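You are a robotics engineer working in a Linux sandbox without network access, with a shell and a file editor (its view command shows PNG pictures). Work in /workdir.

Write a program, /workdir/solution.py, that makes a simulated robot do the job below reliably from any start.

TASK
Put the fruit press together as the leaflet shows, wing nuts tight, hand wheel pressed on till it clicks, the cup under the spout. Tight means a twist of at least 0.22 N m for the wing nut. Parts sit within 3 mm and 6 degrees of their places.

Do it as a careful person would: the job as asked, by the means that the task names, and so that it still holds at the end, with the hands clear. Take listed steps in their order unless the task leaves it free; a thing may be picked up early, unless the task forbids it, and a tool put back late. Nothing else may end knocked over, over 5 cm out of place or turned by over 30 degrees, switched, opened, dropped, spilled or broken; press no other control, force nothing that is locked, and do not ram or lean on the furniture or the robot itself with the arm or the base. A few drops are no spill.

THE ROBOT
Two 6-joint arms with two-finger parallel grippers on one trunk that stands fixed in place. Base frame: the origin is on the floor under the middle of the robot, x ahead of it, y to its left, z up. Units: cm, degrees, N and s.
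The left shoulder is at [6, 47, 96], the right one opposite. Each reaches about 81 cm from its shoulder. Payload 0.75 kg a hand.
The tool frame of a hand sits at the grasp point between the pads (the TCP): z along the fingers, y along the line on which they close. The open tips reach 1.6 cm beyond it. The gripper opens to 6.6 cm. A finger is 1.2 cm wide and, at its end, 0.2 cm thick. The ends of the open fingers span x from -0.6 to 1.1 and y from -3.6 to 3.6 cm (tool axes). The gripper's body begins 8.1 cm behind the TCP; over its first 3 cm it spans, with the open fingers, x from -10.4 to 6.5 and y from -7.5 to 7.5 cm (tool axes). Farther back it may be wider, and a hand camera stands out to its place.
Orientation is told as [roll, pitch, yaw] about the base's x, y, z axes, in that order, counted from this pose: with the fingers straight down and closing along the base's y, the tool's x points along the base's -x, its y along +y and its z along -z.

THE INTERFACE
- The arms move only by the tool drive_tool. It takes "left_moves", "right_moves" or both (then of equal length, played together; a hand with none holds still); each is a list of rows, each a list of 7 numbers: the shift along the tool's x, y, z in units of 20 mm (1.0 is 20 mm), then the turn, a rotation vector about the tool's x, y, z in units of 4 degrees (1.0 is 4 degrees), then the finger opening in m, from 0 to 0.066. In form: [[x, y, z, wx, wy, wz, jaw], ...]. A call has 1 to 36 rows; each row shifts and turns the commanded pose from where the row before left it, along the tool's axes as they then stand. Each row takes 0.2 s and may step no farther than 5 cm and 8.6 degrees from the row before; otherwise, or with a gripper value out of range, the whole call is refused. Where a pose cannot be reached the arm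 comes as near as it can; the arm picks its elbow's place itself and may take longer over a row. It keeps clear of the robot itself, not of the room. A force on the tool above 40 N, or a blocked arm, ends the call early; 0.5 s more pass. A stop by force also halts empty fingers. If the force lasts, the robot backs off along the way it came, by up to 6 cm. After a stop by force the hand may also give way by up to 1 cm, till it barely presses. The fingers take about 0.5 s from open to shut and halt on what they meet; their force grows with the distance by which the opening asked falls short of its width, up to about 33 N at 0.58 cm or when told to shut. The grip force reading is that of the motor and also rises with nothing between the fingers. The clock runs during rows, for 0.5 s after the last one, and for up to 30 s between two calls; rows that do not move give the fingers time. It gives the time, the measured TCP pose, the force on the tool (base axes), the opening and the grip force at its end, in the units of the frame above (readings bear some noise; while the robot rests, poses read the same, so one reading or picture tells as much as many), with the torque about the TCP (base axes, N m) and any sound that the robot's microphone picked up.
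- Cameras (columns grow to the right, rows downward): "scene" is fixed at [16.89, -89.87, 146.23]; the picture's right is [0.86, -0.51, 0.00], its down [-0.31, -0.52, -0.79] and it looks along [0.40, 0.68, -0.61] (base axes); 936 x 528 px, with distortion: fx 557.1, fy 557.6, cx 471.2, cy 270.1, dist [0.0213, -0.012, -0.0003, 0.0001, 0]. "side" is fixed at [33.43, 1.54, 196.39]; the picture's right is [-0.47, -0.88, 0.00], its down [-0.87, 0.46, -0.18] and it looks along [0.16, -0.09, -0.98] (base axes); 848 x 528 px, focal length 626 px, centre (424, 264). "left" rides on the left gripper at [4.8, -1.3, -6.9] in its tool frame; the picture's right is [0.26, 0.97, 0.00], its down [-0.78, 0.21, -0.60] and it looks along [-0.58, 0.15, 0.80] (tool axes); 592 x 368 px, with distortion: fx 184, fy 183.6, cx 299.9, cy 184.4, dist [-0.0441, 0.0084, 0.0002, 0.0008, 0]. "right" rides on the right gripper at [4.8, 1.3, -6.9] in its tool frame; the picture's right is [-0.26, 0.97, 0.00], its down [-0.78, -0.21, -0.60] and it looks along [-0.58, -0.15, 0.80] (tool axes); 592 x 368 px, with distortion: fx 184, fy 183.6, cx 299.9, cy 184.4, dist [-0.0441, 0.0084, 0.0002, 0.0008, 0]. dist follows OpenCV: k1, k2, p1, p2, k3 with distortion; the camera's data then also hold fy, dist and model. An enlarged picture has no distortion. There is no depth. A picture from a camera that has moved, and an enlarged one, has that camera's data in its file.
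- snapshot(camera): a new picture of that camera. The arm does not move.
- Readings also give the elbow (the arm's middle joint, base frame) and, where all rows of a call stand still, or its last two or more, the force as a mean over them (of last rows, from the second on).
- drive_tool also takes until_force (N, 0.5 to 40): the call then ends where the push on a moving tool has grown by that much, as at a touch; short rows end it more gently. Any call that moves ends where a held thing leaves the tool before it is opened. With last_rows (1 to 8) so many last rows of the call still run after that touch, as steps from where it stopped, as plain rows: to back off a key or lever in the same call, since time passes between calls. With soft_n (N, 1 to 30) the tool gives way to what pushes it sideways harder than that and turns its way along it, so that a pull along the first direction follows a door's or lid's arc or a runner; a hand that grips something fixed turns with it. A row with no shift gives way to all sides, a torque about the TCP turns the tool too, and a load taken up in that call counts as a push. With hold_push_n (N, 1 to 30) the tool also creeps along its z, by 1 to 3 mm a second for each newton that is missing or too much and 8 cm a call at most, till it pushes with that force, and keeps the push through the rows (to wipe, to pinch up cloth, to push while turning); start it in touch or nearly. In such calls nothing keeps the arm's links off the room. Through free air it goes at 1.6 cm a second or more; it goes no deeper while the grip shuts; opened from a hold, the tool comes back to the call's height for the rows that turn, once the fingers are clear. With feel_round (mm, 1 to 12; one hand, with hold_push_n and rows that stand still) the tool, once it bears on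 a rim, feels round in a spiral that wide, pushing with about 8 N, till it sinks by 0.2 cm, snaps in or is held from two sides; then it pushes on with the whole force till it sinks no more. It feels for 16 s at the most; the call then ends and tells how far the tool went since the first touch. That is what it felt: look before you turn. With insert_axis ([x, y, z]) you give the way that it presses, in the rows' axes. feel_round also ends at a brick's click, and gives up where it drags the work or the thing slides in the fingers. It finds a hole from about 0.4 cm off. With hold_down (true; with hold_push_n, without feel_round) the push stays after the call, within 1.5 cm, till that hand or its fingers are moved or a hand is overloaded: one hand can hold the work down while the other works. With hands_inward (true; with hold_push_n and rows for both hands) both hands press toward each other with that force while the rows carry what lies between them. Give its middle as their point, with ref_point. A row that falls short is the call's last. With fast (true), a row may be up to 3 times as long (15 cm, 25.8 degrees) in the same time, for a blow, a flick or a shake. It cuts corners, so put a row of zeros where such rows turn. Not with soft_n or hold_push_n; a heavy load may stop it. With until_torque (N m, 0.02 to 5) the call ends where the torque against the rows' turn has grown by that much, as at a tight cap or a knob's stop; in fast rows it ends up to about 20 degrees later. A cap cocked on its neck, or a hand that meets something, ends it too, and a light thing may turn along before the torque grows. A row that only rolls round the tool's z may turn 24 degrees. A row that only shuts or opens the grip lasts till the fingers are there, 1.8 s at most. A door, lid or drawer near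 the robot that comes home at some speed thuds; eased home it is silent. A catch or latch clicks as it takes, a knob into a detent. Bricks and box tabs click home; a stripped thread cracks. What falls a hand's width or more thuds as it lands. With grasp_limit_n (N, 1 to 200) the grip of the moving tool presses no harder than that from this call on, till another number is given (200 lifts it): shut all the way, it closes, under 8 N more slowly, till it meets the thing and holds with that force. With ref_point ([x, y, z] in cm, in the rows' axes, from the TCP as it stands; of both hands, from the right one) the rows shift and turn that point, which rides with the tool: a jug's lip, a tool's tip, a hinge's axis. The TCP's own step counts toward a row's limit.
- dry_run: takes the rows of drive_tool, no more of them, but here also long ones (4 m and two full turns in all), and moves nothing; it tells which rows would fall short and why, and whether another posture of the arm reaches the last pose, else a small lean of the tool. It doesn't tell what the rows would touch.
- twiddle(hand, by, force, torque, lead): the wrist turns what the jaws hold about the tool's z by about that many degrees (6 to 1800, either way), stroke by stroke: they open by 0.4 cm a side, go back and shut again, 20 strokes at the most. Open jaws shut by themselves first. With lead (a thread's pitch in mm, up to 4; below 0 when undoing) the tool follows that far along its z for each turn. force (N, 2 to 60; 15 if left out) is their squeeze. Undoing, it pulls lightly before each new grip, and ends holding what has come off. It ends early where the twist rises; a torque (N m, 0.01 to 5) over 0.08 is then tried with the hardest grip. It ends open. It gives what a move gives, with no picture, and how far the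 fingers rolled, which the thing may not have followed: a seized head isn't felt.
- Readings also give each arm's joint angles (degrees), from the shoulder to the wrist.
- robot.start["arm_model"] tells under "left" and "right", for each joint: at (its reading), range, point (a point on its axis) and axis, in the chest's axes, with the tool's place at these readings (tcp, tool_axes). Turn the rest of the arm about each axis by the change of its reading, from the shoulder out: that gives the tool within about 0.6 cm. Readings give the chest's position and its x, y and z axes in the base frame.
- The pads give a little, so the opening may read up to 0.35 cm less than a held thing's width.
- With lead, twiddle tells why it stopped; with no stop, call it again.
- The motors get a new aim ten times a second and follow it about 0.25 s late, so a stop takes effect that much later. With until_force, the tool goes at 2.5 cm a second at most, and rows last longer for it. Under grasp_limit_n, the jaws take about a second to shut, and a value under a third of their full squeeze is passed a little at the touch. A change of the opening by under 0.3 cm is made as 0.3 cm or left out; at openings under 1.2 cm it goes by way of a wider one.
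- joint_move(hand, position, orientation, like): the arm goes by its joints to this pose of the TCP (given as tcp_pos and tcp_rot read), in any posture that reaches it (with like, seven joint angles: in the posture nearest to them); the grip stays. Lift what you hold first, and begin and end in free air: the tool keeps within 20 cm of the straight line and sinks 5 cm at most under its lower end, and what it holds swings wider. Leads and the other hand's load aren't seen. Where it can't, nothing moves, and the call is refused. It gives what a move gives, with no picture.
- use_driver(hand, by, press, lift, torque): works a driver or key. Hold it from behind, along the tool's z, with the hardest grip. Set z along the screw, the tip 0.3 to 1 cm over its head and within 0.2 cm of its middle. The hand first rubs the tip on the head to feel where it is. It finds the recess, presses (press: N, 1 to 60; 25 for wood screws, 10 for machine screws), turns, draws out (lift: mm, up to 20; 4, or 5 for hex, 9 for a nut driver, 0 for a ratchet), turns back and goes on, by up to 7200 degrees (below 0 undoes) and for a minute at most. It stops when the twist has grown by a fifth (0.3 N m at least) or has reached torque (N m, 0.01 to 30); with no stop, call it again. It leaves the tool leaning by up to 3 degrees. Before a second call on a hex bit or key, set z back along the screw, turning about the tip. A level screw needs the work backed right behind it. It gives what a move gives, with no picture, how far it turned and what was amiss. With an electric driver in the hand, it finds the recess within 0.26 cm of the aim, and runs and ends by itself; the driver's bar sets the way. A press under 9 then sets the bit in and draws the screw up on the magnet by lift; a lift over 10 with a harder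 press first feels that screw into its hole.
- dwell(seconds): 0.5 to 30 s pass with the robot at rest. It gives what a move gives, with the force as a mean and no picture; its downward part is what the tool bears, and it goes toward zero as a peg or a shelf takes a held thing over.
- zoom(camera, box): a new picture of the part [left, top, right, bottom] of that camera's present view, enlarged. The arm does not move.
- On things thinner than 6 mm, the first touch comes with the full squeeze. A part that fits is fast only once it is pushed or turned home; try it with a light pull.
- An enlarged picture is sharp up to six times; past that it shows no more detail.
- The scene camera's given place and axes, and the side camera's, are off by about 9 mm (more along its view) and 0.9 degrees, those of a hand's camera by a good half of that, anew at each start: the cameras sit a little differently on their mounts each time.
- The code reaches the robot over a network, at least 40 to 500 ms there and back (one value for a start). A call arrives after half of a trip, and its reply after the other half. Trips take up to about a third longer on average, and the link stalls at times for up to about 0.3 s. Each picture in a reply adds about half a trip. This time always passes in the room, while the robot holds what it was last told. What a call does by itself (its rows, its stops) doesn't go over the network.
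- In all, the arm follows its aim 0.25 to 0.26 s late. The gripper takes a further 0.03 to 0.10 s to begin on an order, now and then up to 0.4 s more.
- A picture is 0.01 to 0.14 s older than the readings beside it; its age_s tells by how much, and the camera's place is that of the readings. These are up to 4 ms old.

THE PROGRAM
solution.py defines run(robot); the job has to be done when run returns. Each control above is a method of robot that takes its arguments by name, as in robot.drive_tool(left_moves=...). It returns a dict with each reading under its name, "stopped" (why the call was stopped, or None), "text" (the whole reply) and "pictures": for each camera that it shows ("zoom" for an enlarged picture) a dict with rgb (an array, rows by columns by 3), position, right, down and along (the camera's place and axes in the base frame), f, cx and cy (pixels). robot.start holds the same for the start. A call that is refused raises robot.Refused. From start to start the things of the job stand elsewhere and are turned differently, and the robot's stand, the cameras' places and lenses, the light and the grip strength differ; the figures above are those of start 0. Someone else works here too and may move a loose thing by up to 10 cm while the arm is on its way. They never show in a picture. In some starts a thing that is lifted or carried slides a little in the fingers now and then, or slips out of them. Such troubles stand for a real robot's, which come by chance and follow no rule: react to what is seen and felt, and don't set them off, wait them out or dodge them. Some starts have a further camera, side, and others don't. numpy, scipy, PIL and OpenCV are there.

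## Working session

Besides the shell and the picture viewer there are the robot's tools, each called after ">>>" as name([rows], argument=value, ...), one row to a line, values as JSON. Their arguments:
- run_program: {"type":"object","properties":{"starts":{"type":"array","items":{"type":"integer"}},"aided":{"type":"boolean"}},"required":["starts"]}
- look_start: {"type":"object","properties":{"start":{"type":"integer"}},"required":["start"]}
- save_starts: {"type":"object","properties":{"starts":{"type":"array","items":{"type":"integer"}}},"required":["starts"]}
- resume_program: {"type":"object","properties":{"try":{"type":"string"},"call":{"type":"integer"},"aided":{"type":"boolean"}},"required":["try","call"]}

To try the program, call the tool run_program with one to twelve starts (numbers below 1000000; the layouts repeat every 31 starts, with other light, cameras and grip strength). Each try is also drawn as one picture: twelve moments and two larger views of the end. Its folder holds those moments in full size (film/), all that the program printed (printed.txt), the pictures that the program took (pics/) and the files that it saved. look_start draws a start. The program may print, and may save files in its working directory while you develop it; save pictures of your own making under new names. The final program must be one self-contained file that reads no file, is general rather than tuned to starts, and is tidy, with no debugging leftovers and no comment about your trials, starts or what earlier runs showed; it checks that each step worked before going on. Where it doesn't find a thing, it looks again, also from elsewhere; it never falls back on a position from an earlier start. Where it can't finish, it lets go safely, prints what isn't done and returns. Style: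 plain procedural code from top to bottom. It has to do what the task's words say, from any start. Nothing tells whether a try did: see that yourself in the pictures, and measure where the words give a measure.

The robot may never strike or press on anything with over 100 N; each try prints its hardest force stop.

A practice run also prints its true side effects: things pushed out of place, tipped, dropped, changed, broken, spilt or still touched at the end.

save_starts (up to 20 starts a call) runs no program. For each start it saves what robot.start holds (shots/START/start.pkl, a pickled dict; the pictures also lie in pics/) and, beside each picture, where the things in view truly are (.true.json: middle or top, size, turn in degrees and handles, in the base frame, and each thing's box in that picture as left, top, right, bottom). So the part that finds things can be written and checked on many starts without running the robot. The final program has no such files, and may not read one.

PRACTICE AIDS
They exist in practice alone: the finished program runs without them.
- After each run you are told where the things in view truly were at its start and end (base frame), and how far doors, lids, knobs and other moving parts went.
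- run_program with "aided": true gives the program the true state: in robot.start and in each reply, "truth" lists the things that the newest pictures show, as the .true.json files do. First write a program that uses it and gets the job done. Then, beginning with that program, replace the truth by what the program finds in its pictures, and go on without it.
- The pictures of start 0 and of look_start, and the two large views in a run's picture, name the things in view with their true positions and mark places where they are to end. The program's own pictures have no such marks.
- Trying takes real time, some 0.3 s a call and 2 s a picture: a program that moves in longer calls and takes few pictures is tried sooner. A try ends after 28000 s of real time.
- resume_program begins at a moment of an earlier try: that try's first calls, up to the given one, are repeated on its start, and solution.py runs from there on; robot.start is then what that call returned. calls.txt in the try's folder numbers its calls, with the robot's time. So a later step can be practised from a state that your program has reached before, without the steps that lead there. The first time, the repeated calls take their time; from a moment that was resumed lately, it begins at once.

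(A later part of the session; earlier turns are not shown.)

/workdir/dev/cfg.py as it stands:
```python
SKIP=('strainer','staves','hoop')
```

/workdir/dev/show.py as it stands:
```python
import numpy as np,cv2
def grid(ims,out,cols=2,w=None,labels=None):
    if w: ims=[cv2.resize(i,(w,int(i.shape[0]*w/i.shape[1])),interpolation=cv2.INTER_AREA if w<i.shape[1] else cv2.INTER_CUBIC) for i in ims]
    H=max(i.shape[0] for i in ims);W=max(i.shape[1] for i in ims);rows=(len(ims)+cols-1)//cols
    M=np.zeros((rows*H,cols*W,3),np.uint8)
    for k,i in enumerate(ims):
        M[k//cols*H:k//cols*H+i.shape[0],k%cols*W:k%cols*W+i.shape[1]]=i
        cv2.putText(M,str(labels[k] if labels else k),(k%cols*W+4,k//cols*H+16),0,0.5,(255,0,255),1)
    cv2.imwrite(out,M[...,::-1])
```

```bash
cd /workdir; ls runs/047_start30/bad | head -50; cat dev/full.py; cat dev/harness.py; cat dev/load.py
```

```text
10_right_rack.jpg
10_right_sleeve.jpg
10_right_yoke.jpg
12_right_cup.jpg
12_right_rack.jpg
12_right_yoke.jpg
14_right_base.jpg
14_right_rack.jpg
14_right_yoke.jpg
164_scene_stave.jpg
170_right_nut.jpg
171_scene_nut.jpg
17_left_rack.jpg
19_left_wheel.jpg
21_left_rack.jpg
21_left_wheel.jpg
23_left_rack.jpg
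23_left_wheel.jpg
246_scene_nut.jpg
253_right_nut.jpg
254_scene_nut.jpg
260_scene_nut.jpg
265_right_nut.jpg
266_scene_nut.jpg
272_scene_nut.jpg
277_right_nut.jpg
282_right_nut.jpg
283_scene_nut.jpg
289_right_nut.jpg
290_right_nut.jpg
296_right_nut.jpg
301_right_nut.jpg
302_scene_nut.jpg
38_side_strainer.jpg
45_side_nut.jpg
6_side_rack.jpg
6_side_yoke.jpg
85_side_stave.jpg
8_right_rack.jpg
# dev runner: the whole job with logs and checkpoints
import harness
from harness import *
from show import grid
def wrap_(name,before=None,after=None):
    f=G[name]
    def w(*a,**k):
        if before: before(*a,**k)
        r=f(*a,**k)
        if after: after(r,*a,**k)
        return r
    G[name]=w
def shots(p,r=3,cams=None,th=()):
    ims=[]
    for c in cams or world.cameras:
        if sees(c,ball(p,1.5))>0.1:
            v=take_view(c,ball(p,r));ims.append(draw(v,th) if th else v.rgb)
    if ims: grid(ims,f'shot_{DEV.n}.jpg',cols=2,w=700)
def truth_of(thing):
    c=apply(place(thing),thing.kind.middle)
    L=[t for t in DEV.truth or [] if thing.kind.name in t['name'] and 'centre' in t]
    if not L: return ''
    t=min(L,key=lambda t:norm(np.array(t['centre'])-c));return f"truth{np.array(t['centre'])} est{c}"
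def say(*a): log('SAY',*a);print(*a)
G['print']=say
wrap_('choose_move',after=lambda r,*a:(lambda m,last:log(f'MOVE {m.thing.kind.name} {m.arm.name} {gname(m.grip)} cost {m.cost:.1f}',place(m.thing)[:2,3],'direct' if last else f'relay {m.put.spot.places[0][:2,3]}','idx',m.put.index,'open',m.take.opening,m.put.opening))(*r))
wrap_('hold',before=lambda arm,thing,grip:log('  held',arm.opening,gap(inverse(grip),inverse(tool_pose(arm))@place(thing))))
wrap_('peck',after=lambda r,m,*a:log('  peck',r,miss_of(m)))
wrap_('lower',after=lambda r,m:log('  lower',miss_of(m),DEV.reply[m.arm.name+'_ft_force']))
wrap_('inspect',after=lambda r,t,p:log('  inspect',t.kind.name,(inverse(place(world.base))@place(t))[:3,3],f'lean {lean(place(t)):.1f}',truth_of(t)))
wrap_('second_look',before=lambda *a:log('  second look'))
wrap_('start_thread',after=lambda r,*a:log('  thread',r))
wrap_('press_home',after=lambda r,*a:log('  click',r))
wrap_('lose',before=lambda t:log('  LOSE',t.kind.name,place(t)[:3,3]))
wrap_('locate',after=lambda r,t:log('  LOCATE',t.kind.name,r,place(t)[:3,3]))
wrap_('put_aside',before=lambda a:log('  PUT ASIDE'))
wrap_('swing',after=lambda r,arm,side,az,h,jaw,**k:DEV.swings.append(f'{az:.0f}:{r:.2f}' + (f'/{arm.opening:.2f}' if not jaw else 'o')))
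DEV.swings=[]
def once(name):
    """finished top-level calls are remembered so that a resumed run skips them"""
    f=G[name]
    def w(*a,**k):
        if DEV.inside: return f(*a,**k)
        DEV.step+=1
        if DEV.step<=len(DEV.done): return DEV.done[DEV.step-1]
        if DEV.step>DEV.stop: raise Stop
        DEV.inside=True
        try: r=f(*a,**k)
        finally:
            DEV.inside=False
            if DEV.swings: log('  swings',' '.join(DEV.swings));DEV.swings.clear()
        DEV.done.append(Record(thing=r.thing,arm=r.arm) if isinstance(r,Record) else r)
        if name=='survey': inventory();log('lost',[t.kind.name for t in world.lost])
        checkpoint(f'{DEV.step} {name}',DEV.done)
        return r
    G[name]=w
class Stop(Exception): pass
DEV.step=0;DEV.done=[];DEV.inside=False;DEV.stop=999
for n in ('survey','pocket_order','install','tighten'): once(n)
cfg={};exec(open('/workdir/dev/cfg.py').read(),globals(),cfg)
def main(robot):
    if robot.start['t']>1:
        DEV.reply=robot.start
        G['set_up']=lambda r:None
        DEV.done=restore(cfg['CK'],robot)
    DEV.stop=cfg.get('STOP',999);DEV.fits=cfg.get('FITS',False)
    G['STEPS']=[(n,G[f.__name__] if f.__name__!='w' else f,*d) for n,f,*d in G['STEPS'] if not any(x in n for x in cfg.get('SKIP',()))]
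    with suppress(Stop):
        if 'hook' in cfg: cfg['hook']()
        harness.run(robot)
def run(robot): guarded(main,robot)
# development harness: logging, overlays, checkpoints
from load import load
load(globals())
import pickle,time,os,sys,glob,traceback,builtins
np.set_printoptions(precision=2,suppress=True,linewidth=200)
G=globals();DEV=Record(n=0,pic=0,t0=time.time(),log=None,views=[],save=True,truth={},reply=None)
def log(*a):
    if DEV.log is None: DEV.log=open('log.txt','a')
    builtins.print(f'[{DEV.n}]',*[np.round(x,2) if isinstance(x,(float,np.floating,np.ndarray)) else x for x in a],file=DEV.log,flush=True)
NAMED={k:v for k,v in G.items() if isinstance(v,Record) and hasattr(v,'planes')}
NAMED['NO_WAY']=NO_WAY
class P_(pickle.Pickler):
    def persistent_id(s,o):
        if isinstance(o,Record):
            for k,v in NAMED.items():
                if o is v: return k
        if isinstance(o,Proxy): return 'robot'
class U_(pickle.Unpickler):
    def persistent_load(s,k): return NAMED.get(k)
    def find_class(s,m,n): return Record if n in('Record','SimpleNamespace') else super().find_class(m,n)
def checkpoint(label,extra=None):
    with open(f'ck_{DEV.n}.pkl','wb') as f: P_(f).dump((vars(world),DEV.n,extra))
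    log('== CHECKPOINT',label,f'real {time.time()-DEV.t0:.0f} cpu {time.process_time():.0f}')
def restore(path,robot=None):
    w,DEV.n,extra=U_(open(path,'rb')).load();vars(world).update(w);world.robot=robot;[vars(a).setdefault('bias',np.zeros(6)) for a in world.arms];return extra
class Proxy:
    def __init__(s,r): s._r=r;s.start=r.start;s.Refused=r.Refused
    def __getattr__(s,k):
        def f(**a):
            try: r=getattr(s._r,k)(**a)
            except s._r.Refused as e: log('REFUSED',k,str(e)[:200]);raise
            DEV.n+=1;DEV.reply=r
            if 'truth' in r and k in('zoom','snapshot'): DEV.truth=r['truth']
            head='\n'.join(l for l in r['text'].split('\n') if not l.startswith(('t:','left_','right_','chest','left joints allow','right joints allow','stops so far')))
            if k not in('zoom','snapshot') and (r['stopped'] or head.strip()): log('TEXT',k,r['stopped'],head[:400].replace('\n',' | '))
            return r
        return f
DEV.verbose=False
_mv=make_view
def make_view(camera,picture):
    flush();v=_mv(camera,picture);v.rgb=picture['rgb'];v.n=DEV.n;v.things=[];DEV.views.append(v);return v
def draw(v,things,scale=1):
    im=v.rgb.copy() if scale==1 else cv2.resize(v.rgb,None,fx=scale,fy=scale,interpolation=cv2.INTER_CUBIC)
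    for t in things:
        P,D=visible_marks(t,v.camera,v.lens,v.stance,600)
        uv=project(v.lens,apply(inverse(place(v.camera,v.stance)),P))
        for u in (uv+0.5)*scale-0.5: cv2.circle(im,(int(u[0]*16),int(u[1]*16)),10,(255,0,255),-1,cv2.LINE_AA,4)
    return im
def flush():
    DEV.views.clear()
_measure=measure
def measure(thing,view):
    f=_measure(thing,view)
    if f and DEV.fits: log('  fit',view.camera.name,f'f{view.lens.f[0]:.0f}',thing.kind.name if thing.kind else 'fingers',f.count,f'q{f.quality:.2f} s{f.surprise:.1f}',f.nudge)
    return f
DEV.fits=False
_fit=fit
def fit(thing,view,*a):
    r=_fit(thing,view,*a)
    if DEV.save and hasattr(view,'rgb') and DEV.fits:
        view.things.append(thing);os.makedirs('ov',exist_ok=True)
        cv2.imwrite(f'ov/{view.n}.jpg',draw(view,view.things)[...,::-1],[1,88])
    return r
def gname(g): return f"{round(np.degrees(np.arccos(np.clip(-g.T[2,2],-1,1))))}{'w' if g.width>2.7 else ''}{'^' if g.T[2,0]>0.01 else ''}"
def inventory():
    for t in world.things: log(' ',t.kind.name,place(t)[:3,3],round(heading(place(t)[:,0])),'seated'*t.seated)
def guarded(f,robot):
    try: f(Proxy(robot))
    except Exception: log(traceback.format_exc());print(traceback.format_exc()[-600:])
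    log(f'END real {time.time()-DEV.t0:.0f} cpu {time.process_time():.0f}')
_fb=find_base
def find_base(views):
    with open('views.pkl','wb') as f: P_(f).dump((vars(world),DEV.n,views))
    _fb(views)
_search=search
def search(kind,views,area=WORK_AREA,ways=1):
    t0=time.process_time();R=_search(kind,views,area,ways)
    if kind is not BASE: log(' search',kind.name,len(views),'|'.join(f'{T[0,3]:.1f},{T[1,3]:.1f},{T[2,3]:.1f} {heading(T[:,0]):.0f} s{q:.2f}' for T,q in R[:2]),f'{time.process_time()-t0:.1f}s')
    return R
_fit2=fit
def fit(thing,view,*a):
    r=_fit2(thing,view,*a)
    if r is False and DEV.bad and hasattr(view,'rgb') and thing.kind:
        os.makedirs('bad',exist_ok=True);f=DEV.last;n=f'bad/{view.n}_{view.camera.name}_{thing.kind.name}'
        log('  misfit',view.camera.name,thing.kind.name,f.count,f'q{f.quality:.2f} s{f.surprise:.1f}',f.nudge)
        x,P=world.x,world.P;believe(f);cv2.imwrite(n+'.jpg',draw(view,[thing])[...,::-1],[1,85]);world.x,world.P=x,P
    return r
DEV.bad=True
_measure2=measure
def measure(thing,view):
    DEV.last=_measure2(thing,view);return DEV.last
import glob,os
os.environ.setdefault('OMP_NUM_THREADS','1')
def load(g,upto='z'):
    for f in sorted(glob.glob('/workdir/dev/src/*.py')):
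        if os.path.basename(f)[0]<=upto: exec(compile(open(f).read(),f,'exec'),g)
```

```bash
cd /workdir/dev/src; cat a_math.py b_solids.py c_kinematics.py d_parts.py
```

```text
from contextlib import suppress
from functools import lru_cache
from itertools import islice, permutations

import cv2
import numpy as np
from scipy.spatial.transform import Rotation

cv2.setNumThreads(1)


class Record:
    def __init__(self, **fields):
        vars(self).update(fields)


class Setback(Exception):
    """A step that did not work and may be tried again."""


# ---------------------------------------------------------------- poses (cm, degrees)

X, Y, Z = np.eye(3)


def rot(vector):
    return cv2.Rodrigues(np.radians(np.asarray(vector, float)))[0]


def rotvec(R):
    return np.degrees(Rotation.from_matrix(R).as_rotvec())


def turns(axis, degrees):
    """Rotation matrices about a base axis (0, 1 or 2), for any array of angles."""
    c, s = np.cos(np.radians(degrees)), np.sin(np.radians(degrees))
    R = np.zeros(np.shape(degrees) + (3, 3))
    i, j = (axis + 1) % 3, (axis + 2) % 3
    R[..., axis, axis], R[..., i, i], R[..., j, j], R[..., i, j], R[..., j, i] = 1, c, c, -s, s
    return R


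def pose(R=np.eye(3), p=np.zeros(3)):
    T = np.zeros(max(R.shape[:-2], np.shape(p)[:-1], key=len) + (4, 4))
    T[..., :3, :3], T[..., :3, 3], T[..., 3, 3] = R, p, 1
    return T


def at(x=0.0, y=0.0, z=0.0, yaw=0.0):
    return pose(turns(2, yaw), (x, y, z))


def inverse(T):
    return np.linalg.inv(T)


def apply(T, points):
    return np.asarray(points) @ T[:3, :3].T + T[:3, 3]


def shifted(T, shift):
    return pose(T[..., :3, :3], T[..., :3, 3] + shift)


def nudged(T, step):
    """T shifted by step[:3] and turned about its own origin by step[3:], both in world axes."""
    return pose(rot(step[3:]) @ T[:3, :3], T[:3, 3] + step[:3])


def gap(A, B):
    """The step that nudges pose A onto pose B."""
    return np.r_[B[:3, 3] - A[:3, 3], rotvec(B[:3, :3] @ A[:3, :3].T)]


def norm(v):
    return np.sqrt(np.einsum('...i,...i', v, v))


def unit(v):
    return v / np.maximum(norm(v), 1e-9)[..., None]


def heading(v):
    return np.degrees(np.arctan2(v[1], v[0]))


def wrap(angle, period=360.0):
    return (angle + period / 2) % period - period / 2


def lean(T):
    return np.degrees(np.arccos(np.clip(T[2, 2], -1, 1)))


# ---------------------------------------------------------------- solid models
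# A model is a set of convex solids and upright drums. Its marks are what a camera can see of it: rows
# of point, direction and flank. A mark with a flank lies that far beside a drum's axis, on its outline.

def spaced(a, b, step):
    n = int(np.clip(round(norm(b - a) / step), 2, 25 / step))
    return a + np.outer((np.arange(n) + 0.5) / n, b - a)


def line(a, b, flanks=(0.0, 0.0)):
    a, b = np.array(a, float), np.array(b, float)
    points = spaced(a, b, 0.2)
    return Record(marks=np.c_[points, np.tile(unit(b - a), (len(points), 1)), np.linspace(*flanks, len(points))])


def circle(r, z, x=0.0, y=0.0, flank=0.0):
    a = np.linspace(0, 2 * np.pi, int(10 * np.pi * r), endpoint=False)
    return Record(marks=np.c_[x + r * np.cos(a), y + r * np.sin(a), z + 0 * a, -np.sin(a), np.cos(a), 0 * a, flank + 0 * a])


def loft(low, high, marked=True):
    """The convex solid between two matching polygons of up to six corners."""
    low, high = np.array(low, float), np.array(high, float)
    corners = np.vstack([low, high])
    ahead_low, ahead_high = np.roll(low, -1, 0), np.roll(high, -1, 0)
    ends = [np.cross(face[1] - face[0], face[2] - face[1]) for face in (low, high)]
    normals = unit(np.vstack([ends, np.cross(ahead_high - low, high - ahead_low)]))
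    normals *= np.sign(np.sum(normals * (np.vstack([low[0], high[0], low]) - corners.mean(0)), 1))[:, None]
    edges = list(zip(np.vstack([low, high, low]), np.vstack([ahead_low, ahead_high, high])))
    return Record(planes=np.resize(np.c_[normals, (normals @ corners.T).max(1)], (8, 4)), corners=corners,
                  skin=np.vstack([corners] + [spaced(a, b, 0.7) for a, b in edges]),
                  marks=np.vstack([line(a, b).marks for a, b in edges]) if marked else np.zeros((0, 7)))


def prism(outline, z0, z1, place=np.eye(4), marked=True):
    return loft(*[apply(place, [(x, y, z) for x, y in outline]) for z in (z0, z1)], marked)


def box(x0, x1, y0, y1, z0, z1, place=np.eye(4), marked=True):
    return prism([(x0, y0), (x1, y0), (x1, y1), (x0, y1)], z0, z1, place, marked)


def drum(r, z0, z1, x=0.0, y=0.0, bore=0.0, r_top=None, marked=True):
    """An upright cylinder, cone or tube."""
    r_top = r_top or r
    edges = [circle(r, z0, x, y), circle(r_top, z1, x, y)] + [circle(bore, z, x, y) for z in (z0, z1)]
    if z1 - z0 > 0.45:
        edges += [line((x, y, z0), (x, y, z1), (side * r, side * r_top)) for side in (1, -1)]
    rings = [circle(max(r, r_top), z, x, y) for z in np.linspace(z0, z1, 2 + int((z1 - z0) / max(r, 0.7)))]
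    return Record(drum=[x, y, z0, z1, r, r_top, bore], skin=np.vstack([c.marks[::2, :3] for c in rings]),
                  marks=np.vstack([e.marks for e in edges]) if marked else np.zeros((0, 7)))


def model(*solids, **traits):
    convex = [s for s in solids if hasattr(s, 'planes')]
    m = Record(planes=np.array([s.planes for s in convex]).reshape(-1, 8, 4),
               middles=np.array([s.corners.mean(0) for s in convex]).reshape(-1, 3),
               radii=np.array([norm(s.corners - s.corners.mean(0)).max() for s in convex]),
               drums=np.array([s.drum for s in solids if hasattr(s, 'drum')]).reshape(-1, 7),
               skin=np.vstack([s.skin for s in solids if hasattr(s, 'skin')]), **traits)
    marks = np.vstack([s.marks for s in solids])
    marks = marks[(distance(m, marks[:, :3]) > -0.03) | (marks[:, 6] != 0)]
    m.marks = marks[np.random.default_rng(0).permutation(len(marks))]
    m.low, m.high = m.skin.min(0), m.skin.max(0)
    m.middle = (m.low + m.high) / 2
    m.radius = norm(m.skin - m.middle).max()
    return m


def distance(m, points):
    """Signed distance from points (in the model's frame) to the model."""
    d = np.full(len(points), np.inf)
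    if len(m.planes):
        d = (m.planes[:, :, :3] @ points.T - m.planes[:, :, 3:]).max(1).min(0)
    if len(m.drums):
        x, y, z0, z1, r0, r1, bore = m.drums.T[:, :, None]
        r = np.hypot(points[:, 0] - x, points[:, 1] - y)
        side = np.maximum(r - np.maximum(r0, r1), np.where(bore > 0, bore - r, -np.inf))
        end = np.maximum(z0 - points[:, 2], points[:, 2] - z1)
        both = np.hypot(np.maximum(side, 0), np.maximum(end, 0)) + np.minimum(np.maximum(side, end), 0)
        d = np.minimum(d, both.min(0))
    return d


def scenery(shapes):
    """A list of (model, pose), made ready for many tests of clearance."""
    return Record(shapes=shapes, into=inverse(np.array([T for _, T in shapes])),
                  middles=np.array([m.middle for m, _ in shapes]), halves=np.array([m.high - m.middle for m, _ in shapes]))


def clearance(shapes, others, enough, too_little=0.0):
    """The least distance from a list of (model, pose) to a scenery, exact between the two bounds."""
    least = enough
    for a, A in shapes:
        T = others.into @ A
        R, half = T[:, :3, :3], a.high - a.middle
        offset = R @ a.middle + T[:, :3, 3] - others.middles
        apart = np.maximum(np.abs(offset) - np.abs(R) @ half - others.halves,
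                           np.abs(offset[:, None] @ R)[:, 0] - (others.halves[:, None] @ np.abs(R))[:, 0] - half).max(1)
        for k in np.nonzero(apart < max(least, 0))[0]:
            b = others.shapes[k][0]
            for m, points in ((b, apply(T[k], a.skin)), (a, apply(inverse(T[k]), b.skin))):
                inside = np.abs(points - m.middle) < m.high - m.middle + max(least, 0)
                points = points[inside[:, 0] & inside[:, 1] & inside[:, 2]]
                if len(points):
                    least = min(least, distance(m, points).min())
            if least < too_little:
                return least
    return least


def blocks(m, eye, points):
    """Which lines of sight from eye to points (in the model's frame) the model cuts."""
    length = norm(points - eye)
    rays = (points - eye) / length[:, None]
    hidden = np.zeros(len(points), bool)
    if len(m.planes):
        to = m.middles - eye
        i, j = np.nonzero(np.sum(to ** 2, 1) - (rays @ to.T) ** 2 < m.radii ** 2)
        slope = np.einsum('nkc,nc->nk', m.planes[j, :, :3], rays[i])
        t = (m.planes[:, :, 3] - m.planes[:, :, :3] @ eye)[j] / np.where(np.abs(slope) < 1e-9, 1e-9, slope)
        enter = np.maximum(np.where(slope <= -1e-9, t, -np.inf).max(1), 0)
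        leave = np.minimum(np.where(slope > -1e-9, t, np.inf).min(1), length[i])
        hidden[i[leave - enter > 0.04]] = True
    if len(m.drums):
        x, y, z0, z1, r0, r1, bore = m.drums.T[:, :, None]
        flat = rays[:, 0] ** 2 + rays[:, 1] ** 2 + 1e-12
        nearest = ((x - eye[0]) * rays[:, 0] + (y - eye[1]) * rays[:, 1]) / flat
        miss = (x - eye[0]) ** 2 + (y - eye[1]) ** 2 - nearest ** 2 * flat
        rise = np.where(np.abs(rays[:, 2]) < 1e-9, 1e-9, rays[:, 2])
        t0, t1 = (z0 - eye[2]) / rise, (z1 - eye[2]) / rise
        enter, leave = np.maximum(np.minimum(t0, t1), 0), np.minimum(np.maximum(t0, t1), length)
        inside = []
        for r in (np.minimum(r0, r1) - 0.01, bore):
            half = np.sqrt(np.maximum(r ** 2 - miss, 0) / flat)
            inside.append(np.maximum(np.minimum(leave, nearest + half) - np.maximum(enter, nearest - half), 0))
        hidden |= (inside[0] - inside[1] > 0.04).any(0)
    return hidden


def hidden_by(shapes, eye, points):
    hidden = np.zeros(len(points), bool)
    rays = unit(points - eye)
    for m, T in shapes:
        near = ~hidden & (norm(np.cross(apply(T, m.middle) - eye, rays)) < m.radius)
        if near.any():
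            hidden[near] = blocks(m, apply(inverse(T), eye), apply(inverse(T), points[near]))
    return hidden


def seen_from(marks, eye):
    """Where the marks lie for an eye (or an array of eyes) in the model's frame."""
    points, along, flank = marks[:, :3], marks[:, 3:6], marks[:, 6:]
    back = eye[..., None, :] - points
    back = back - along * np.sum(back * along, -1, keepdims=True)
    near = np.minimum(np.abs(flank) / np.maximum(norm(back), 1e-6)[..., None], 1)
    back = unit(back)
    return points + np.abs(flank) * near * back + flank * np.sqrt(1 - near ** 2) * np.cross(along, back)


# ---------------------------------------------------------------- arm kinematics

UPPER_ARM, FOREARM, HAND, BEND = 30.585, 29.98, 19.96, 11.25
LOWEST = np.array([-172.0, -100, 28.0, -170, -100, -170])
HIGHEST = np.array([172.0, 68.8, 170, 170, 121, 170])
LEEWAY = np.array([1.0, 1, 3, 3, 3, 3])
FINGERS_DOWN = np.diag([-1.0, 1, -1])


def links(arm, q):
    """Poses of the upper arm (at the shoulder), the forearm (at the elbow) and the tool."""
    swing = turns(2, q[..., 0])
    upper = swing @ turns(1, q[..., 1] + BEND)
    elbow = arm.shoulder + upper[..., 2] * UPPER_ARM
    fore = swing @ turns(1, q[..., 1] + q[..., 2]) @ turns(2, q[..., 3])
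    tool = fore @ turns(1, q[..., 4]) @ turns(2, q[..., 5])
    tcp = elbow + fore[..., 2] * FOREARM + tool[..., 2] * HAND
    return pose(upper, arm.shoulder), pose(fore, elbow), pose(tool, tcp)


def forward(arm, q):
    return links(arm, q)[2]


def backward(arm, T, near):
    """The joint angles for tool poses T, with the wrist bent the way that lies nearest to the angles near."""
    w = T[..., :3, 3] - T[..., :3, 2] * HAND - arm.shoulder
    d = np.maximum(norm(w), 1.0)
    swing = np.degrees(np.arctan2(w[..., 1], w[..., 0]))
    drop = np.degrees(np.arccos(w[..., 2] / d))
    a = np.degrees(np.arccos(np.clip((UPPER_ARM ** 2 + d * d - FOREARM ** 2) / (2 * UPPER_ARM * d), -1, 1)))
    b = np.degrees(np.arccos(np.clip((FOREARM ** 2 + d * d - UPPER_ARM ** 2) / (2 * FOREARM * d), -1, 1)))
    W = np.swapaxes(turns(2, swing) @ turns(1, drop + b), -1, -2) @ T[..., :3, :3]
    both = [np.stack([swing, drop - a - BEND, a + b + BEND,
                      np.degrees(np.arctan2(s * W[..., 1, 2], s * W[..., 0, 2])),
                      s * np.degrees(np.arccos(np.clip(W[..., 2, 2], -1, 1))),
                      np.degrees(np.arctan2(s * W[..., 2, 1], -s * W[..., 2, 0]))], -1) for s in (1, -1)]
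    return np.where((norm(both[0] - near) <= norm(both[1] - near))[..., None], *both)


def allowed(q, leeway=0.0):
    return np.all((q >= LOWEST - leeway * LEEWAY) & (q <= HIGHEST + leeway * LEEWAY), -1)


def jacobian(arm, q):
    """How the tool is nudged by one degree of each joint."""
    upper, fore, tool = links(arm, q)
    wrist = tool[:3, 3] - tool[:3, 2] * HAND
    axes = np.array([Z, upper[:3, 1], upper[:3, 1], fore[:3, 2], fore[:3, 1], tool[:3, 2]])
    pivots = np.array([arm.shoulder, arm.shoulder, fore[:3, 3], wrist, wrist, wrist])
    return np.hstack([np.radians(np.cross(axes, tool[:3, 3] - pivots)), axes]).T


def read_joints(arm, reply):
    """The motors' angles; the tool's reading has more digits and sharpens them."""
    q = np.array(reply[arm.name + '_joint angles'])[[0, 1, 3, 4, 5, 6]] * arm.mirror
    roll, pitch, yaw = reply[arm.name + '_tcp_rot']
    T = pose(turns(2, yaw) @ turns(1, pitch) @ turns(0, roll) @ FINGERS_DOWN, reply[arm.name + '_tcp_pos'])
    weight = np.array([6, 6, 6, 1, 1, 1])
    J = jacobian(arm, q) * weight[:, None]
    return q + np.linalg.solve(J.T @ J + np.eye(6), J.T @ (weight * gap(forward(arm, q), T)))


# ---------------------------------------------------------------- the press and its parts

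TABLE = 74.0
TRAY_FLOOR, POCKET_TOP, POCKET_RADIUS = 5.53, 7.45, 5.525
POST_Y, POST_TOP, COLUMN_TOP = 9.8, 20.12, 11.79
PAD_X, PAD_TOP = -12.19, 0.23
HOOP_HOME, YOKE_HOME = 13.45, 15.58
STAVE_LENGTH, SLEEVE_LENGTH, BEAM_LOW, BEAM_TOP, PIN_FOOT, PIN_TOP = 9.0, 6.0, 2.21, 3.54, 9.3, 10.6
RACK_SLOTS = [at(5.2 * k, 0, 0.8) for k in range(-2, 3)]
SIDEWAYS = pose(turns(0, 90))


def base_solids():
    solids = [drum(8.48, 5.28, TRAY_FLOOR, marked=False), drum(8.48, 5.28, 6.79, bore=8.07), circle(8.07, TRAY_FLOOR),
              drum(3.48, 0, PAD_TOP, PAD_X), box(PAD_X + 3.3, 0, -0.87, 0.87, 0, PAD_TOP),
              box(-11.16, -8.2, -1.05, 1.05, 5.28, TRAY_FLOOR)]
    for k in range(10):
        solids += [box(r, r + 0.29, -0.85, 0.85, TRAY_FLOOR, POCKET_TOP, at(yaw=18 + 36 * k)) for r in (4.61, 6.15)]
        solids += [prism([(5.4, -0.22), (6.28, -0.5), (6.28, 0.5), (5.4, 0.22)], TRAY_FLOOR, 7.4, at(yaw=36 * k))]
    for side in (1, -1):
        y = side * POST_Y
        solids += [drum(0.4, COLUMN_TOP, POST_TOP, 0, y), drum(1.29, 6.6, COLUMN_TOP, 0, y, r_top=1.09),
                   box(-1.3, 1.3, y - 1.3, y + 1.3, 0.6, 6.6), box(-4.29, 4.29, y - 1.56, y + 1.56, 0, 0.6),
                   box(-11.16, -8.2, side * 1.05, side * 1.48, 5.28, 6.66)]
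    return solids


def part(name, solids, colour, spots, rests=(np.eye(4),), swing=180):
    """spots show the part's colour and the halo beside them does not; rests are its ways to lie."""
    m = model(*solids, name=name, colour=colour, spots=np.array(spots, float), rests=rests, swing=swing)
    halo = np.vstack([m.spots + apply(at(yaw=a), X * r) for r in (1, 1.7, 2.6, 3.5) for a in range(0, 360, 30)])
    halo = halo[np.abs(distance(m, halo) - 1.1) < 0.4]
    m.halo = halo[np.random.default_rng(0).permutation(len(halo))[:16]]
    return m


def ring(r, z, n=8):
    return [(r * np.cos(a), r * np.sin(a), z) for a in (np.arange(n) + 0.5) * 2 * np.pi / n]


def rack_solids():
    return [box(-12.76, 12.76, -3.38, 3.38, 0, 0.75)] + [box(-12.76, 12.76, y, y + 0.84, 0.75, 2.53) for y in (0.63, -1.47)]


def stave_solid(place=np.eye(4)):
    return box(-1.35, 1.35, -0.47, 0.47, 0, STAVE_LENGTH, place)


WING = [(0.8, 0.0), (1.72, 0.85), (1.75, 2.07), (1.32, 2.22), (0.62, 1.1)]
BASE = part('base', base_solids(), 'green', ring(7.5, 6, 6) + [(0, 0, 5.5), (-10.5, 0, 6), (PAD_X - 2, 0, 0)] +
            [(x, side * POST_Y, z) for side in (1, -1) for x, z in ((-3, 0), (3, 0), (0, 10))], swing=30)
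LEAFLET = part('leaflet', [prism([(0, 0.7), (18, 0), (15, 26.6)], -21, 21, SIDEWAYS, marked=False),
                           line((0, -21, 0.7), (0, 21, 0.7)), line((15, -21, 26.6), (15, 21, 26.6)),
                           line((0, -21, 0.7), (15, -21, 26.6)), line((0, 21, 0.7), (15, 21, 26.6))],
               'pale', [(15 * s, y, 0.7 + 26 * s) for s in (0.03, 0.3, 0.6) for y in (-20, -10, 0, 10, 20)], swing=20)
RACK = part('rack', rack_solids(), 'slate', [(x, y, 0.7) for x in (-11, -4, 4, 11) for y in (-2.4, 2.4)])
FULL_RACK = part('rack', rack_solids() + [stave_solid(slot) for slot in RACK_SLOTS], 'slate', RACK.spots)
STAVE = part('stave', [stave_solid()], 'oak', [(0, 0, z) for z in (3, 4.5, 6, 7.5, 8.5)],
             (np.eye(4), at(0, 4.5, 0.5) @ SIDEWAYS, at(-4.5, 0, 1.4) @ pose(turns(1, 90))))
STRAINER = part('strainer', [drum(4.41, 0, 0.2), drum(0.79, 0.2, 3.0)], 'pale', ring(4, 0.2) + ring(2, 0.2, 4))
HOOP = part('hoop', [drum(6.6, 0, 1.5, bore=4.76)], 'pale', ring(5.7, 1.5, 12))
SLEEVE = part('sleeve', [drum(1.0, 0, SLEEVE_LENGTH, bore=0.44)], 'pale', ring(0.72, SLEEVE_LENGTH, 6),
              (np.eye(4), at(0, 3, 1) @ SIDEWAYS))
YOKE = part('yoke', [box(-11.37, 11.37, -1.29, 1.29, BEAM_LOW, BEAM_TOP), drum(1.59, 2.18, 4.15), drum(4.47, 0, 0.5),
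                     drum(0.63, 0.5, 8.92), drum(0.9, 8.92, PIN_FOOT), drum(0.47, PIN_FOOT, PIN_TOP),
                     circle(0.46, BEAM_TOP, POST_Y), circle(0.46, BEAM_TOP, -POST_Y)],
            'red', [(x, 0, 3) for x in (-10.8, -8, -5.5, -3, 3, 5.5, 8, 10.8)])
NUT = part('nut', [drum(0.84, 0, 1.1, bore=0.48)] + [prism(WING, -0.23, 0.23, at(yaw=a) @ SIDEWAYS) for a in (0, 180)],
           'brass', [(x, 0, z) for x, z in ((-1.4, 1.5), (-1, 0.8), (0, 0.5), (1, 0.8), (1.4, 1.5))],
           (at(0, 0.9, 0.84) @ SIDEWAYS, np.eye(4), at(z=2.22) @ pose(turns(0, 180))))
WHEEL = part('wheel', [drum(4.43, 0.51, 1.07, bore=3.87, marked=False), circle(4.15, 0.79, flank=0.46), circle(4.15, 0.79, flank=-0.46),
                       drum(1.3, 0, 2.43), circle(1.3, 1.36)] + [box(1.2, 3.9, -0.34, 0.34, 0.61, 1.0, at(yaw=90 * k)) for k in range(4)],
             'red', ring(4.15, 0.8, 12) + [(0, 0, 2)])
CUP = part('cup', [drum(2.6, 0, 3.74, bore=2.51, marked=False), drum(2.74, 3.74, 3.88, bore=2.51), drum(2.6, 0, 0.1, marked=False),
                   circle(2.6, 0), circle(2.51, 0.1)] + [line((0, 0, 0), (0, 0, 3.74), (r, r)) for r in (2.6, -2.6)],
           'enamel', ring(1.2, 3, 6), (np.eye(4), at(0, 1.9, 2.65) @ SIDEWAYS))
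BUILT = model(drum(6.6, TRAY_FLOOR, 15), box(-1.3, 1.3, -11.4, 11.4, COLUMN_TOP, POST_TOP), drum(1.5, POST_TOP, YOKE_HOME + PIN_TOP))
ELBOW_ROOM = model(drum(11, 0, 1))

# ---------------------------------------------------------------- the robot's own shape


def finger(side, opening):
    def section(x0, x1, y0, y1, z):
        return [(x, side * (opening / 2 + y), z) for x, y in ((x0, y0), (x1, y0), (x1, y1), (x0, y1))]

    tip, knee = section(-0.11, 0.85, -0.03, 0.18, 1.59), section(-1.98, 2.0, 0.47, 2.32, -3.8)
    root, foot = section(-2.6, 3.0, 0.5, 2.9, -4.9), section(-2.0, 2.5, 0.5, 3.0, -7.8)
    return [loft(tip, knee, marked=False), loft(knee, root, marked=False), loft(root, foot, marked=False),
            line(tip[0], tip[1]), line(tip[0], knee[0]), line(tip[2], knee[2])]


@lru_cache(maxsize=None)
def fingers(opening):
    return model(*finger(1, opening), *finger(-1, opening))


PALM = model(*[box(*size, marked=False) for size in (
    (-2, 2, -7.7, 7.7, -10.4, -7.8), (-3.7, 3.6, -3, 3, -10.6, -8.1), (-2.7, 2.7, -2.9, 2.9, -22, -10.5))])
MOUNT = model(box(-12.2, -6, -2.3, 2.3, -14.8, -9.6, marked=False), box(-6, -3, -2, 2, -14.5, -11.5, marked=False))
LENS = model(box(3, 6.6, -2.5, 2.5, -9.6, -7.2, marked=False))
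FORE = model(drum(3.5, 0, FOREARM + 1, marked=False), drum(5.5, -2, 15, marked=False))
UPPER = model(drum(5.5, 0, UPPER_ARM + 2, marked=False))
TRUNK = model(box(-20, 19, -62, 62, 60, 84, marked=False), box(-8, 8, -6, 6, 84, 170, marked=False))
TABLE_TOP = model(box(-25, 47, -68, 68, -5, 0, marked=False))
WALL = model(box(-70, 60, 69, 80, -10, 80, marked=False))
```

```bash
cd /workdir/dev/src; cat e_state.py f_vision.py g_search.py
```

```text
# ---------------------------------------------------------------- what is known of the room
# One Kalman filter holds the errors of the cameras' mounts, of the arms' readings and of every thing's pose.

world = Record()
JOINT_ERROR = [0.7, 0.7, 0.7, 2.0, 2.0, 2.0]
JOINT_SLACK = np.array([0.1, 0.16, 0.16, 0.45, 0.45, 0.45])
STANDING = [1.5, 1.5, 0.02, 0.1, 0.1, 8.0]


def reserve(sigma):
    slot = slice(len(world.x), len(world.x) + len(sigma))
    world.x = np.r_[world.x, np.zeros(len(sigma))]
    world.P = np.pad(world.P, (0, len(sigma)))
    world.P[slot, slot] = np.diag(np.square(sigma))
    return slot


def new_thing(kind, T, sigma, hand=None):
    thing = Record(kind=kind, slot=reserve(np.zeros(6)), seated=False)
    reseat(thing, T, sigma, hand)
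    return thing


def reseat(thing, T, sigma, hand=None):
    """Start the thing's estimate afresh; T and sigma are in the room's axes, or in the tool's of a hand."""
    thing.T, thing.hand = T, hand
    world.x[thing.slot] = world.P[thing.slot] = world.P[:, thing.slot] = 0
    world.P[thing.slot, thing.slot] = np.diag(np.square(sigma))


def doubt(thing, sigma):
    """Widen the thing's estimate by nudges about its origin or, if it is held, about the TCP."""
    spread = about(np.eye(6), own_pose(thing)[:3, 3] * bool(thing.hand)) * sigma
    world.P[thing.slot, thing.slot] += spread @ spread.T


def lose(thing):
    """The thing is no longer where it was thought to be; it has to be looked for round there."""
    reseat(thing, place(thing), STANDING)
    thing.seated = False
    world.things.remove(thing)
    world.lost.append(thing)
    for arm in world.arms:
        arm.held = None if arm.held is thing else arm.held


def true_joints(arm, stance=None):
    return (stance[arm.name][0] if stance else arm.q) + world.x[arm.error] + world.x[arm.slack]


def tool_pose(arm, stance=None):
    return shifted(forward(arm, true_joints(arm, stance)), world.x[arm.stand])


def own_pose(thing):
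    return nudged(thing.T, world.x[thing.slot])


def place(thing, stance=None):
    return tool_pose(thing.hand, stance) @ own_pose(thing) if thing.hand else own_pose(thing)


def sway(thing, centre, stance=None):
    """How a point fixed to the thing is nudged by each number of the filter."""
    J = np.zeros((6, len(world.x)))
    own, carrier = np.eye(6), np.eye(4)
    if thing.hand:
        arm, carrier = thing.hand, tool_pose(thing.hand, stance)
        J[:, arm.error] = J[:, arm.slack] = about(jacobian(arm, true_joints(arm, stance)), centre - carrier[:3, 3])
        J[:3, arm.stand] = np.eye(3)
        own = np.kron(np.eye(2), carrier[:3, :3])
    J[:, thing.slot] = about(own, centre - apply(carrier, own_pose(thing)[:3, 3]))
    return J


def about(nudges, lever):
    return np.vstack([nudges[:3] + np.radians(np.cross(nudges[3:].T, lever)).T, nudges[3:]])


def loosen(arm, travel):
    """The play in the joints is known less well the farther they have moved."""
    kept = np.exp(-(travel + 0.2 * travel.max()) / 60)
    world.x[arm.slack] *= kept
    world.P[arm.slack] *= kept[:, None]
    world.P[:, arm.slack] *= kept
    world.P[arm.slack, arm.slack] += np.diag(JOINT_SLACK ** 2 * (1 - kept ** 2))


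def arm_shapes(arm, q, opening):
    upper, fore, tool = [shifted(T, world.x[arm.stand]) for T in links(arm, q)]
    return [(fingers(round(opening, 1)), tool), (PALM, tool), (MOUNT, tool), (LENS, tool), (FORE, fore), (UPPER, upper)]


def shapes_of(things, stance=None):
    return [(thing.kind, place(thing, stance)) for thing in things]


def camera_pose(picture):
    axes = np.array([picture['right'], picture['down'], picture['along']]).T
    return pose(Rotation.from_matrix(axes).as_matrix(), picture['position'])


def set_up(robot):
    start = robot.start
    world.robot, world.x, world.P = robot, np.zeros(0), np.zeros((0, 0))
    world.arms, world.cameras, world.things, world.lost, world.random = [], [], [], [], np.random.default_rng(0)
    for name, side in (('right', 1), ('left', -1)):
        shoulder = np.add(start['chest position'], start['arm_model'][name]['point'][1])
        arm = Record(name=name, mirror=np.array([side, 1, 1, side, 1, side]), shoulder=shoulder, held=None, bias=np.zeros(6), astray=False,
                     error=reserve(JOINT_ERROR), slack=reserve(JOINT_SLACK), stand=reserve([0.25, 0.25, 0.25]))
        arm.q, arm.opening, arm.jaw = read_joints(arm, start), start[name + '_finger_gap'], 6.6
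        arm.fingers = new_thing(None, np.eye(4), [0.03, 0.03, 0.03, 0.1, 0.1, 0.1], arm)
        world.arms.append(arm)
    for name, picture in start['pictures'].items():
        arm = next((arm for arm in world.arms if arm.name == name), None)
        if arm:
            mount = inverse(forward(arm, arm.q)) @ camera_pose(picture)
            camera = arm.camera = new_thing(None, mount, [0.35, 0.35, 0.35, 0.4, 0.4, 0.4], arm)
        else:
            camera = new_thing(None, camera_pose(picture), [0.8, 0.8, 0.8, 0.7, 0.7, 0.7])
        camera.name, camera.lens = name, lens_of(picture)
        world.cameras.append(camera)


def lens_of(picture):
    return Record(f=np.array([picture['f'], picture.get('fy', picture['f'])]), size=np.array(picture['rgb'].shape[1::-1]),
                  centre=np.array([picture['cx'], picture['cy']]) - 0.5, dist=picture.get('dist'))


# ---------------------------------------------------------------- fitting models to pictures

def present_stance():
    return {arm.name: (arm.q, arm.opening) for arm in world.arms}


def make_view(camera, picture):
    """The picture as brightness and two colour contrasts, with the robot's stance when it was taken."""
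    mix = np.array([[1 / 3, 1 / 3, 1 / 3], [1.5, -1.5, 0], [0, 1, -1]], np.float32)
    image = cv2.GaussianBlur(cv2.transform(np.log(picture['rgb'].astype(np.float32) + 16), mix), (0, 0), 0.8)
    return Record(camera=camera, lens=lens_of(picture), image=image, stance=present_stance(), maps={})


def project(lens, points):
    """Pixels of points in the camera's frame."""
    xy = points[..., :2] / np.maximum(points[..., 2:], 0.3)
    if lens.dist is not None:
        k1, k2, p1, p2, _ = lens.dist
        x, y = xy[..., 0], xy[..., 1]
        r2 = np.minimum(x * x + y * y, 9)
        g = 1 + k1 * r2 + k2 * r2 * r2
        xy = np.stack([x * g + 2 * p1 * x * y + p2 * (r2 + 2 * x * x), y * g + p1 * (r2 + 2 * y * y) + 2 * p2 * x * y], -1)
    return xy * lens.f + lens.centre


def in_picture(lens, points):
    uv = project(lens, points)
    return np.all((uv > 3) & (uv < lens.size - 4), -1) & (points[..., 2] > 1)


def sample(image, uv):
    uv = uv.astype(np.float32)
    return cv2.remap(image, uv[..., 0], uv[..., 1], cv2.INTER_LINEAR)


def screens(camera, stance, but=None):
    """All that may stand in the camera's line of sight."""
    shapes = shapes_of([thing for thing in world.things if thing is not but], stance)
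    for arm in world.arms:
        own = arm_shapes(arm, true_joints(arm, stance), stance[arm.name][1])
        shapes += own[but is arm.fingers:1 if camera.hand is arm else None]
    return shapes


def visible_marks(thing, camera, lens, stance, most=350):
    """Points and directions, in the room, of the thing's marks that the camera sees."""
    kind = thing.kind or fingers(round(stance[thing.hand.name][1], 2))
    T, C = place(thing, stance), place(camera, stance)
    eye = apply(inverse(T), C[:3, 3])
    points = seen_from(kind.marks, eye)
    k = np.nonzero(in_picture(lens, apply(inverse(C) @ T, points)))[0][:3 * most]
    k = k[~blocks(kind, eye, points[k])]
    k = k[~hidden_by(screens(camera, stance, thing), C[:3, 3], apply(T, points[k]))][:most]
    return apply(T, points[k]), kind.marks[k, 3:6] @ T[:3, :3].T


def grain(view, level):
    """Edge strength times twice the edge's direction, smoothed to that level of a pyramid."""
    if ('grain', level) not in view.maps:
        if level:
            field = cv2.pyrDown(grain(view, level - 1)) * 1.6
        else:
            gx, gy = cv2.Sobel(view.image, cv2.CV_32F, 1, 0) / 4, cv2.Sobel(view.image, cv2.CV_32F, 0, 1) / 4
            xx, xy, yy = (gx * gx).sum(2), (gx * gy).sum(2), (gy * gy).sum(2)
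            field = np.dstack([yy - xx, -2 * xy]) / (xx + yy + 0.02)[..., None]
        view.maps['grain', level] = field
    return view.maps['grain', level]


def grain_match(view, level, uv, along):
    field = sample(grain(view, level), uv / 2 ** level)
    x, y = along[..., 0], along[..., 1]
    return field[..., 0] * (x * x - y * y) + field[..., 1] * 2 * x * y


def lock_on(view, uv, along, G, S, spread):
    """The likeliest nudge within the covariance S that lays the marks on edges; G takes nudges to pixels."""
    values, vectors = np.linalg.eigh(S)
    root = vectors * np.sqrt(np.maximum(values, 0))
    pixels = (G[:120] @ root).reshape(-1, 6)
    kept, width = np.zeros((1, 6)), 1.3
    while width * spread > 0.8:
        tries = kept[world.random.integers(len(kept), size=1200)] + width * world.random.normal(size=(1200, 6))
        tries[:len(kept)] = kept
        level = int(np.clip(np.log2(width * spread / 2.5), 0, 4))
        moved = uv[:120] + (tries @ pixels.T).reshape(len(tries), -1, 2)
        score = grain_match(view, level, moved, along[:120]).mean(1) - 0.004 * np.sum(tries ** 2, 1)
        kept, width = tries[np.argsort(-score)[:20]], width * 0.5
    return root @ kept[0]


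def nearest_edges(view, uv, along, reach):
    """How far across each mark the best edge within reach lies, and how clear that edge is."""
    step = max(1.0, reach / 8)
    s = np.arange(-np.ceil(reach / step) - 2, np.ceil(reach / step) + 3) * step
    across = uv[:, None] + s[:, None] * np.c_[-along[:, 1], along[:, 0]][:, None]
    profile = sum(sample(view.image, across + k * along[:, None]) for k in (-1.5, 0, 1.5)) / 3
    slope = norm(profile[:, 2:] - profile[:, :-2])
    inner = slope[:, 1:-1]
    peaks = (inner >= slope[:, :-2]) & (inner > slope[:, 2:]) & (inner > 0.05)
    merit = np.where(peaks, np.sqrt(inner) * np.exp(-(s[2:-2] / reach) ** 2), 0)
    i, j = np.arange(len(uv)), merit.argmax(1)
    a, b, c = slope[i, j], slope[i, j + 1], slope[i, j + 2]
    return s[j + 2] + step * 0.5 * (a - c) / np.minimum(a - 2 * b + c, -1e-6), peaks[i, j] * np.minimum(b / 0.2, 1)


def measure(thing, view):
    """Fit the thing's model to the view. The result is the nudge of the thing against the camera."""
    points, directions = visible_marks(thing, view.camera, view.lens, view.stance)
    if len(points) < 15:
        return None
    centre, into = points.mean(0), inverse(place(view.camera, view.stance))
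    J = sway(thing, centre, view.stance) - sway(view.camera, centre, view.stance)
    S = J @ world.P @ J.T + 1e-8 * np.eye(6)
    scale = view.lens.f[0] / np.median(apply(into, points)[:, 2])
    noise = np.hypot(0.45, 0.015 * scale)

    def linearise(nudge):
        R = rot(nudge[3:])
        levers = (points - centre) @ R.T
        local = apply(into, centre + nudge[:3] + levers)
        uv = project(view.lens, local)
        G = np.stack([project(view.lens, local + 0.01 * axis) - uv for axis in into[:3, :3].T], -1) / 0.01
        along = unit(np.einsum('nij,nj->ni', G, directions @ R.T))
        return uv, along, np.concatenate([G, np.radians(np.cross(levers[:, None], G))], -1)

    uv, along, G = linearise(np.zeros(6))
    spread = np.sqrt(np.einsum('nij,jk,nik->', G, S, G) / len(G) / 2)
    nudge = lock_on(view, uv, along, G, S, spread)
    for reach in np.array([8, 6, 5, 4, 4]) * noise:
        uv, along, G = linearise(nudge)
        offset, clear = nearest_edges(view, uv, along, reach)
        A = G[:, 1] * along[:, :1] - G[:, 0] * along[:, 1:]
        weight = clear / (1 + (3 * offset / reach) ** 2) ** 2
        weight *= min(0.3, 25 / max(weight.sum(), 1)) / noise ** 2
        H = A.T @ (A * weight[:, None])
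        gain = np.linalg.inv(np.eye(6) + H @ S)
        pull = gain @ (A.T @ (weight * (offset + A @ nudge)))
        nudge = S @ pull
    agrees = (clear > 0) & (np.abs(offset) < 2 * noise)
    return Record(J=J, pull=pull, firmness=gain @ H, nudge=nudge, surprise=np.sqrt(nudge @ pull), count=len(points),
                  quality=np.mean(agrees * np.clip(2 * grain_match(view, 0, uv[None], along)[0] + 0.5, 0, 1)))


def believe(fit):
    PJ = world.P @ fit.J.T
    world.x = world.x + PJ @ fit.pull
    world.P = world.P - PJ @ fit.firmness @ PJ.T
    world.P = (world.P + world.P.T) / 2


# ---------------------------------------------------------------- finding things on the table

TABLE_COLOUR = [5.0, 0.28, 0.33]
COLOURS = {'green': ([-1.1, -0.9, -0.15], [0.6, 0.3, 0.2]), 'slate': ([-1.0, -0.5, -0.5], [0.4, 0.15, 0.15]),
           'red': ([-0.3, 1.0, -0.25], [0.5, 0.4, 0.2]), 'brass': ([-0.4, 0.0, 0.7], [0.6, 0.2, 0.3]),
           'oak': ([-0.6, 0.3, 0.36], [0.4, 0.15, 0.25]), 'pale': ([0.35, -0.27, -0.32], [0.4, 0.1, 0.1]),
           'enamel': ([-0.2, -0.25, -0.3], [0.6, 0.1, 0.12])}
WORK_AREA = np.array([[22.0, -70.0], [92.0, 72.0]])
CELL = 6


def open_sight(view, height):
    """Where, on a coarse grid of the picture, the camera sees down to that height, and the points it sees there."""
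    C, lens = place(view.camera, view.stance), view.lens
    uv = np.stack(np.meshgrid(*[np.arange(0, n, CELL, dtype=float) for n in lens.size]), -1)
    xy = (uv - lens.centre) / lens.f
    for _ in range(3):
        xy += (uv - project(lens, np.dstack([xy, np.ones(xy.shape[:2])]))) / lens.f
    rays = np.dstack([xy, np.ones(xy.shape[:2])]) @ C[:3, :3].T
    points = C[:3, 3] + rays * (height - C[2, 3]) / np.minimum(rays[..., 2:], -1e-3)
    sight = np.all((points[..., :2] > WORK_AREA[0] - 10) & (points[..., :2] < WORK_AREA[1] + 10), -1)
    sight[sight] = ~hidden_by(screens(view.camera, view.stance), C[:3, 3], points[sight])
    return sight, points


def likeness(view, colour, level):
    """How near each pixel comes to the colour, which is told against that of the table."""
    if 'table' not in view.maps:
        sight, points = open_sight(view, TABLE)
        sight &= (np.abs(points[..., 0] - 58) < 20) & (np.abs(points[..., 1]) < 55)
        view.maps['table'] = np.median(view.image[::CELL, ::CELL][sight], 0) if sight.sum() > 150 else TABLE_COLOUR
    if (colour, level) not in view.maps:
        mean, spread = np.array(COLOURS[colour], np.float32)
        view.maps[colour, level] = cv2.pyrDown(likeness(view, colour, level - 1)) if level else np.exp(
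            -0.5 * np.sum(((view.image - np.float32(view.maps['table']) - mean) / spread) ** 2, -1))
    return view.maps[colour, level]


def evidence(kind, tries, views, sights, blur, marks):
    """How well the kind's colour and edges show at each of the poses tried, over all views that see it."""
    total, weight = np.zeros(len(tries)), np.full(len(tries), 0.6)
    for view, sight in zip(views, sights):
        T = inverse(place(view.camera, view.stance)) @ tries
        k = np.nonzero(sample(cv2.dilate(sight, np.ones((9, 9))), project(view.lens, T[None, :, :3, 3]) / CELL)[0])[0]
        if not len(k):
            continue
        R, t = np.swapaxes(T[k, :3, :3], 1, 2), T[k, None, :3, 3]
        level = int(np.clip(np.log2(blur * view.lens.f[0] / max(np.median(t[..., 2]), 5)), 0, 4))
        uv, halo = project(view.lens, kind.spots @ R + t), project(view.lens, kind.halo @ R + t)
        seen, like = sample(sight, uv / CELL), likeness(view, kind.colour, level)
        score = np.mean(seen * (sample(like, uv / 2 ** level) - sample(like, halo / 2 ** level).mean(1, keepdims=True)), 1)
        if marks:
            points = seen_from(kind.marks[:marks], -np.einsum('kij,kj->ki', R, t[:, 0])) @ R + t
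            uv = project(view.lens, points)
            along = unit(project(view.lens, points + 0.05 * kind.marks[:marks, 3:6] @ R) - uv)
            score += 2 * seen.mean(1) * grain_match(view, level, uv, along).mean(1)
        total[k] += score
        weight[k] += seen.mean(1)
    for thing in world.things:
        if thing.kind is kind:
            total[distance(kind, apply(inverse(place(thing)), tries[:, :3, :3] @ kind.middle + tries[:, :3, 3])) < 0.9] = 0
    return total / weight


def laid(kind, states):
    """Poses on the table for rows of x, y, yaw and the number of the way to lie."""
    places = pose(turns(2, states[:, 2]), np.c_[states[:, :2], np.full(len(states), TABLE)])
    return places @ np.array(kind.rests)[states[:, 3].astype(int)]


def search(kind, views, area=WORK_AREA, ways=1):
    """The likeliest poses of the kind within the area, best first, each with its score."""
    height = TABLE + max(apply(kind.rests[0], kind.spots)[:, 2].mean() - 1, 0.1)
    sights = [open_sight(view, height)[0].astype(np.float32) for view in views]
    n = int(np.clip(np.prod(area[1] - area[0]) * 2, 4000, 20000))
    states = np.c_[world.random.uniform(*area, (n, 2)), world.random.uniform(-kind.swing, kind.swing, n), world.random.integers(ways, size=n)]
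    scores = evidence(kind, laid(kind, states), views, sights, 0.7, 0)
    for keep, blur, turn in ((40, 1.0, 1), (24, 0.7, 0.4), (16, 0.5, 0.15), (10, 0.3, 0.08), (6, 0.15, 0.04), (6, 0.1, 0.02)):
        states = np.repeat(states[peaks(states, scores, keep)], 50, 0)
        change = world.random.normal(size=(len(states), 3)) * [blur, blur, turn * kind.swing * min(4 / kind.radius, 1) ** 0.5]
        change *= world.random.uniform(0, 1.3, (len(states), 1))
        change[::50] = 0
        states[:, :3] += change
        scores = evidence(kind, laid(kind, states), views, sights, blur, 100 if kind.radius < 10 else 250)
    best = peaks(states, scores, 3, 3.5)
    return list(zip(laid(kind, states[best]), scores[best]))


def peaks(states, scores, count, apart=1.5):
    scores, best = scores.copy(), []
    while len(best) < count and scores.max() > -np.inf:
        best.append(scores.argmax())
        scores[(norm(states[:, :2] - states[best[-1], :2]) < apart) & (states[:, 3] == states[best[-1], 3])] = -np.inf
    return best
```

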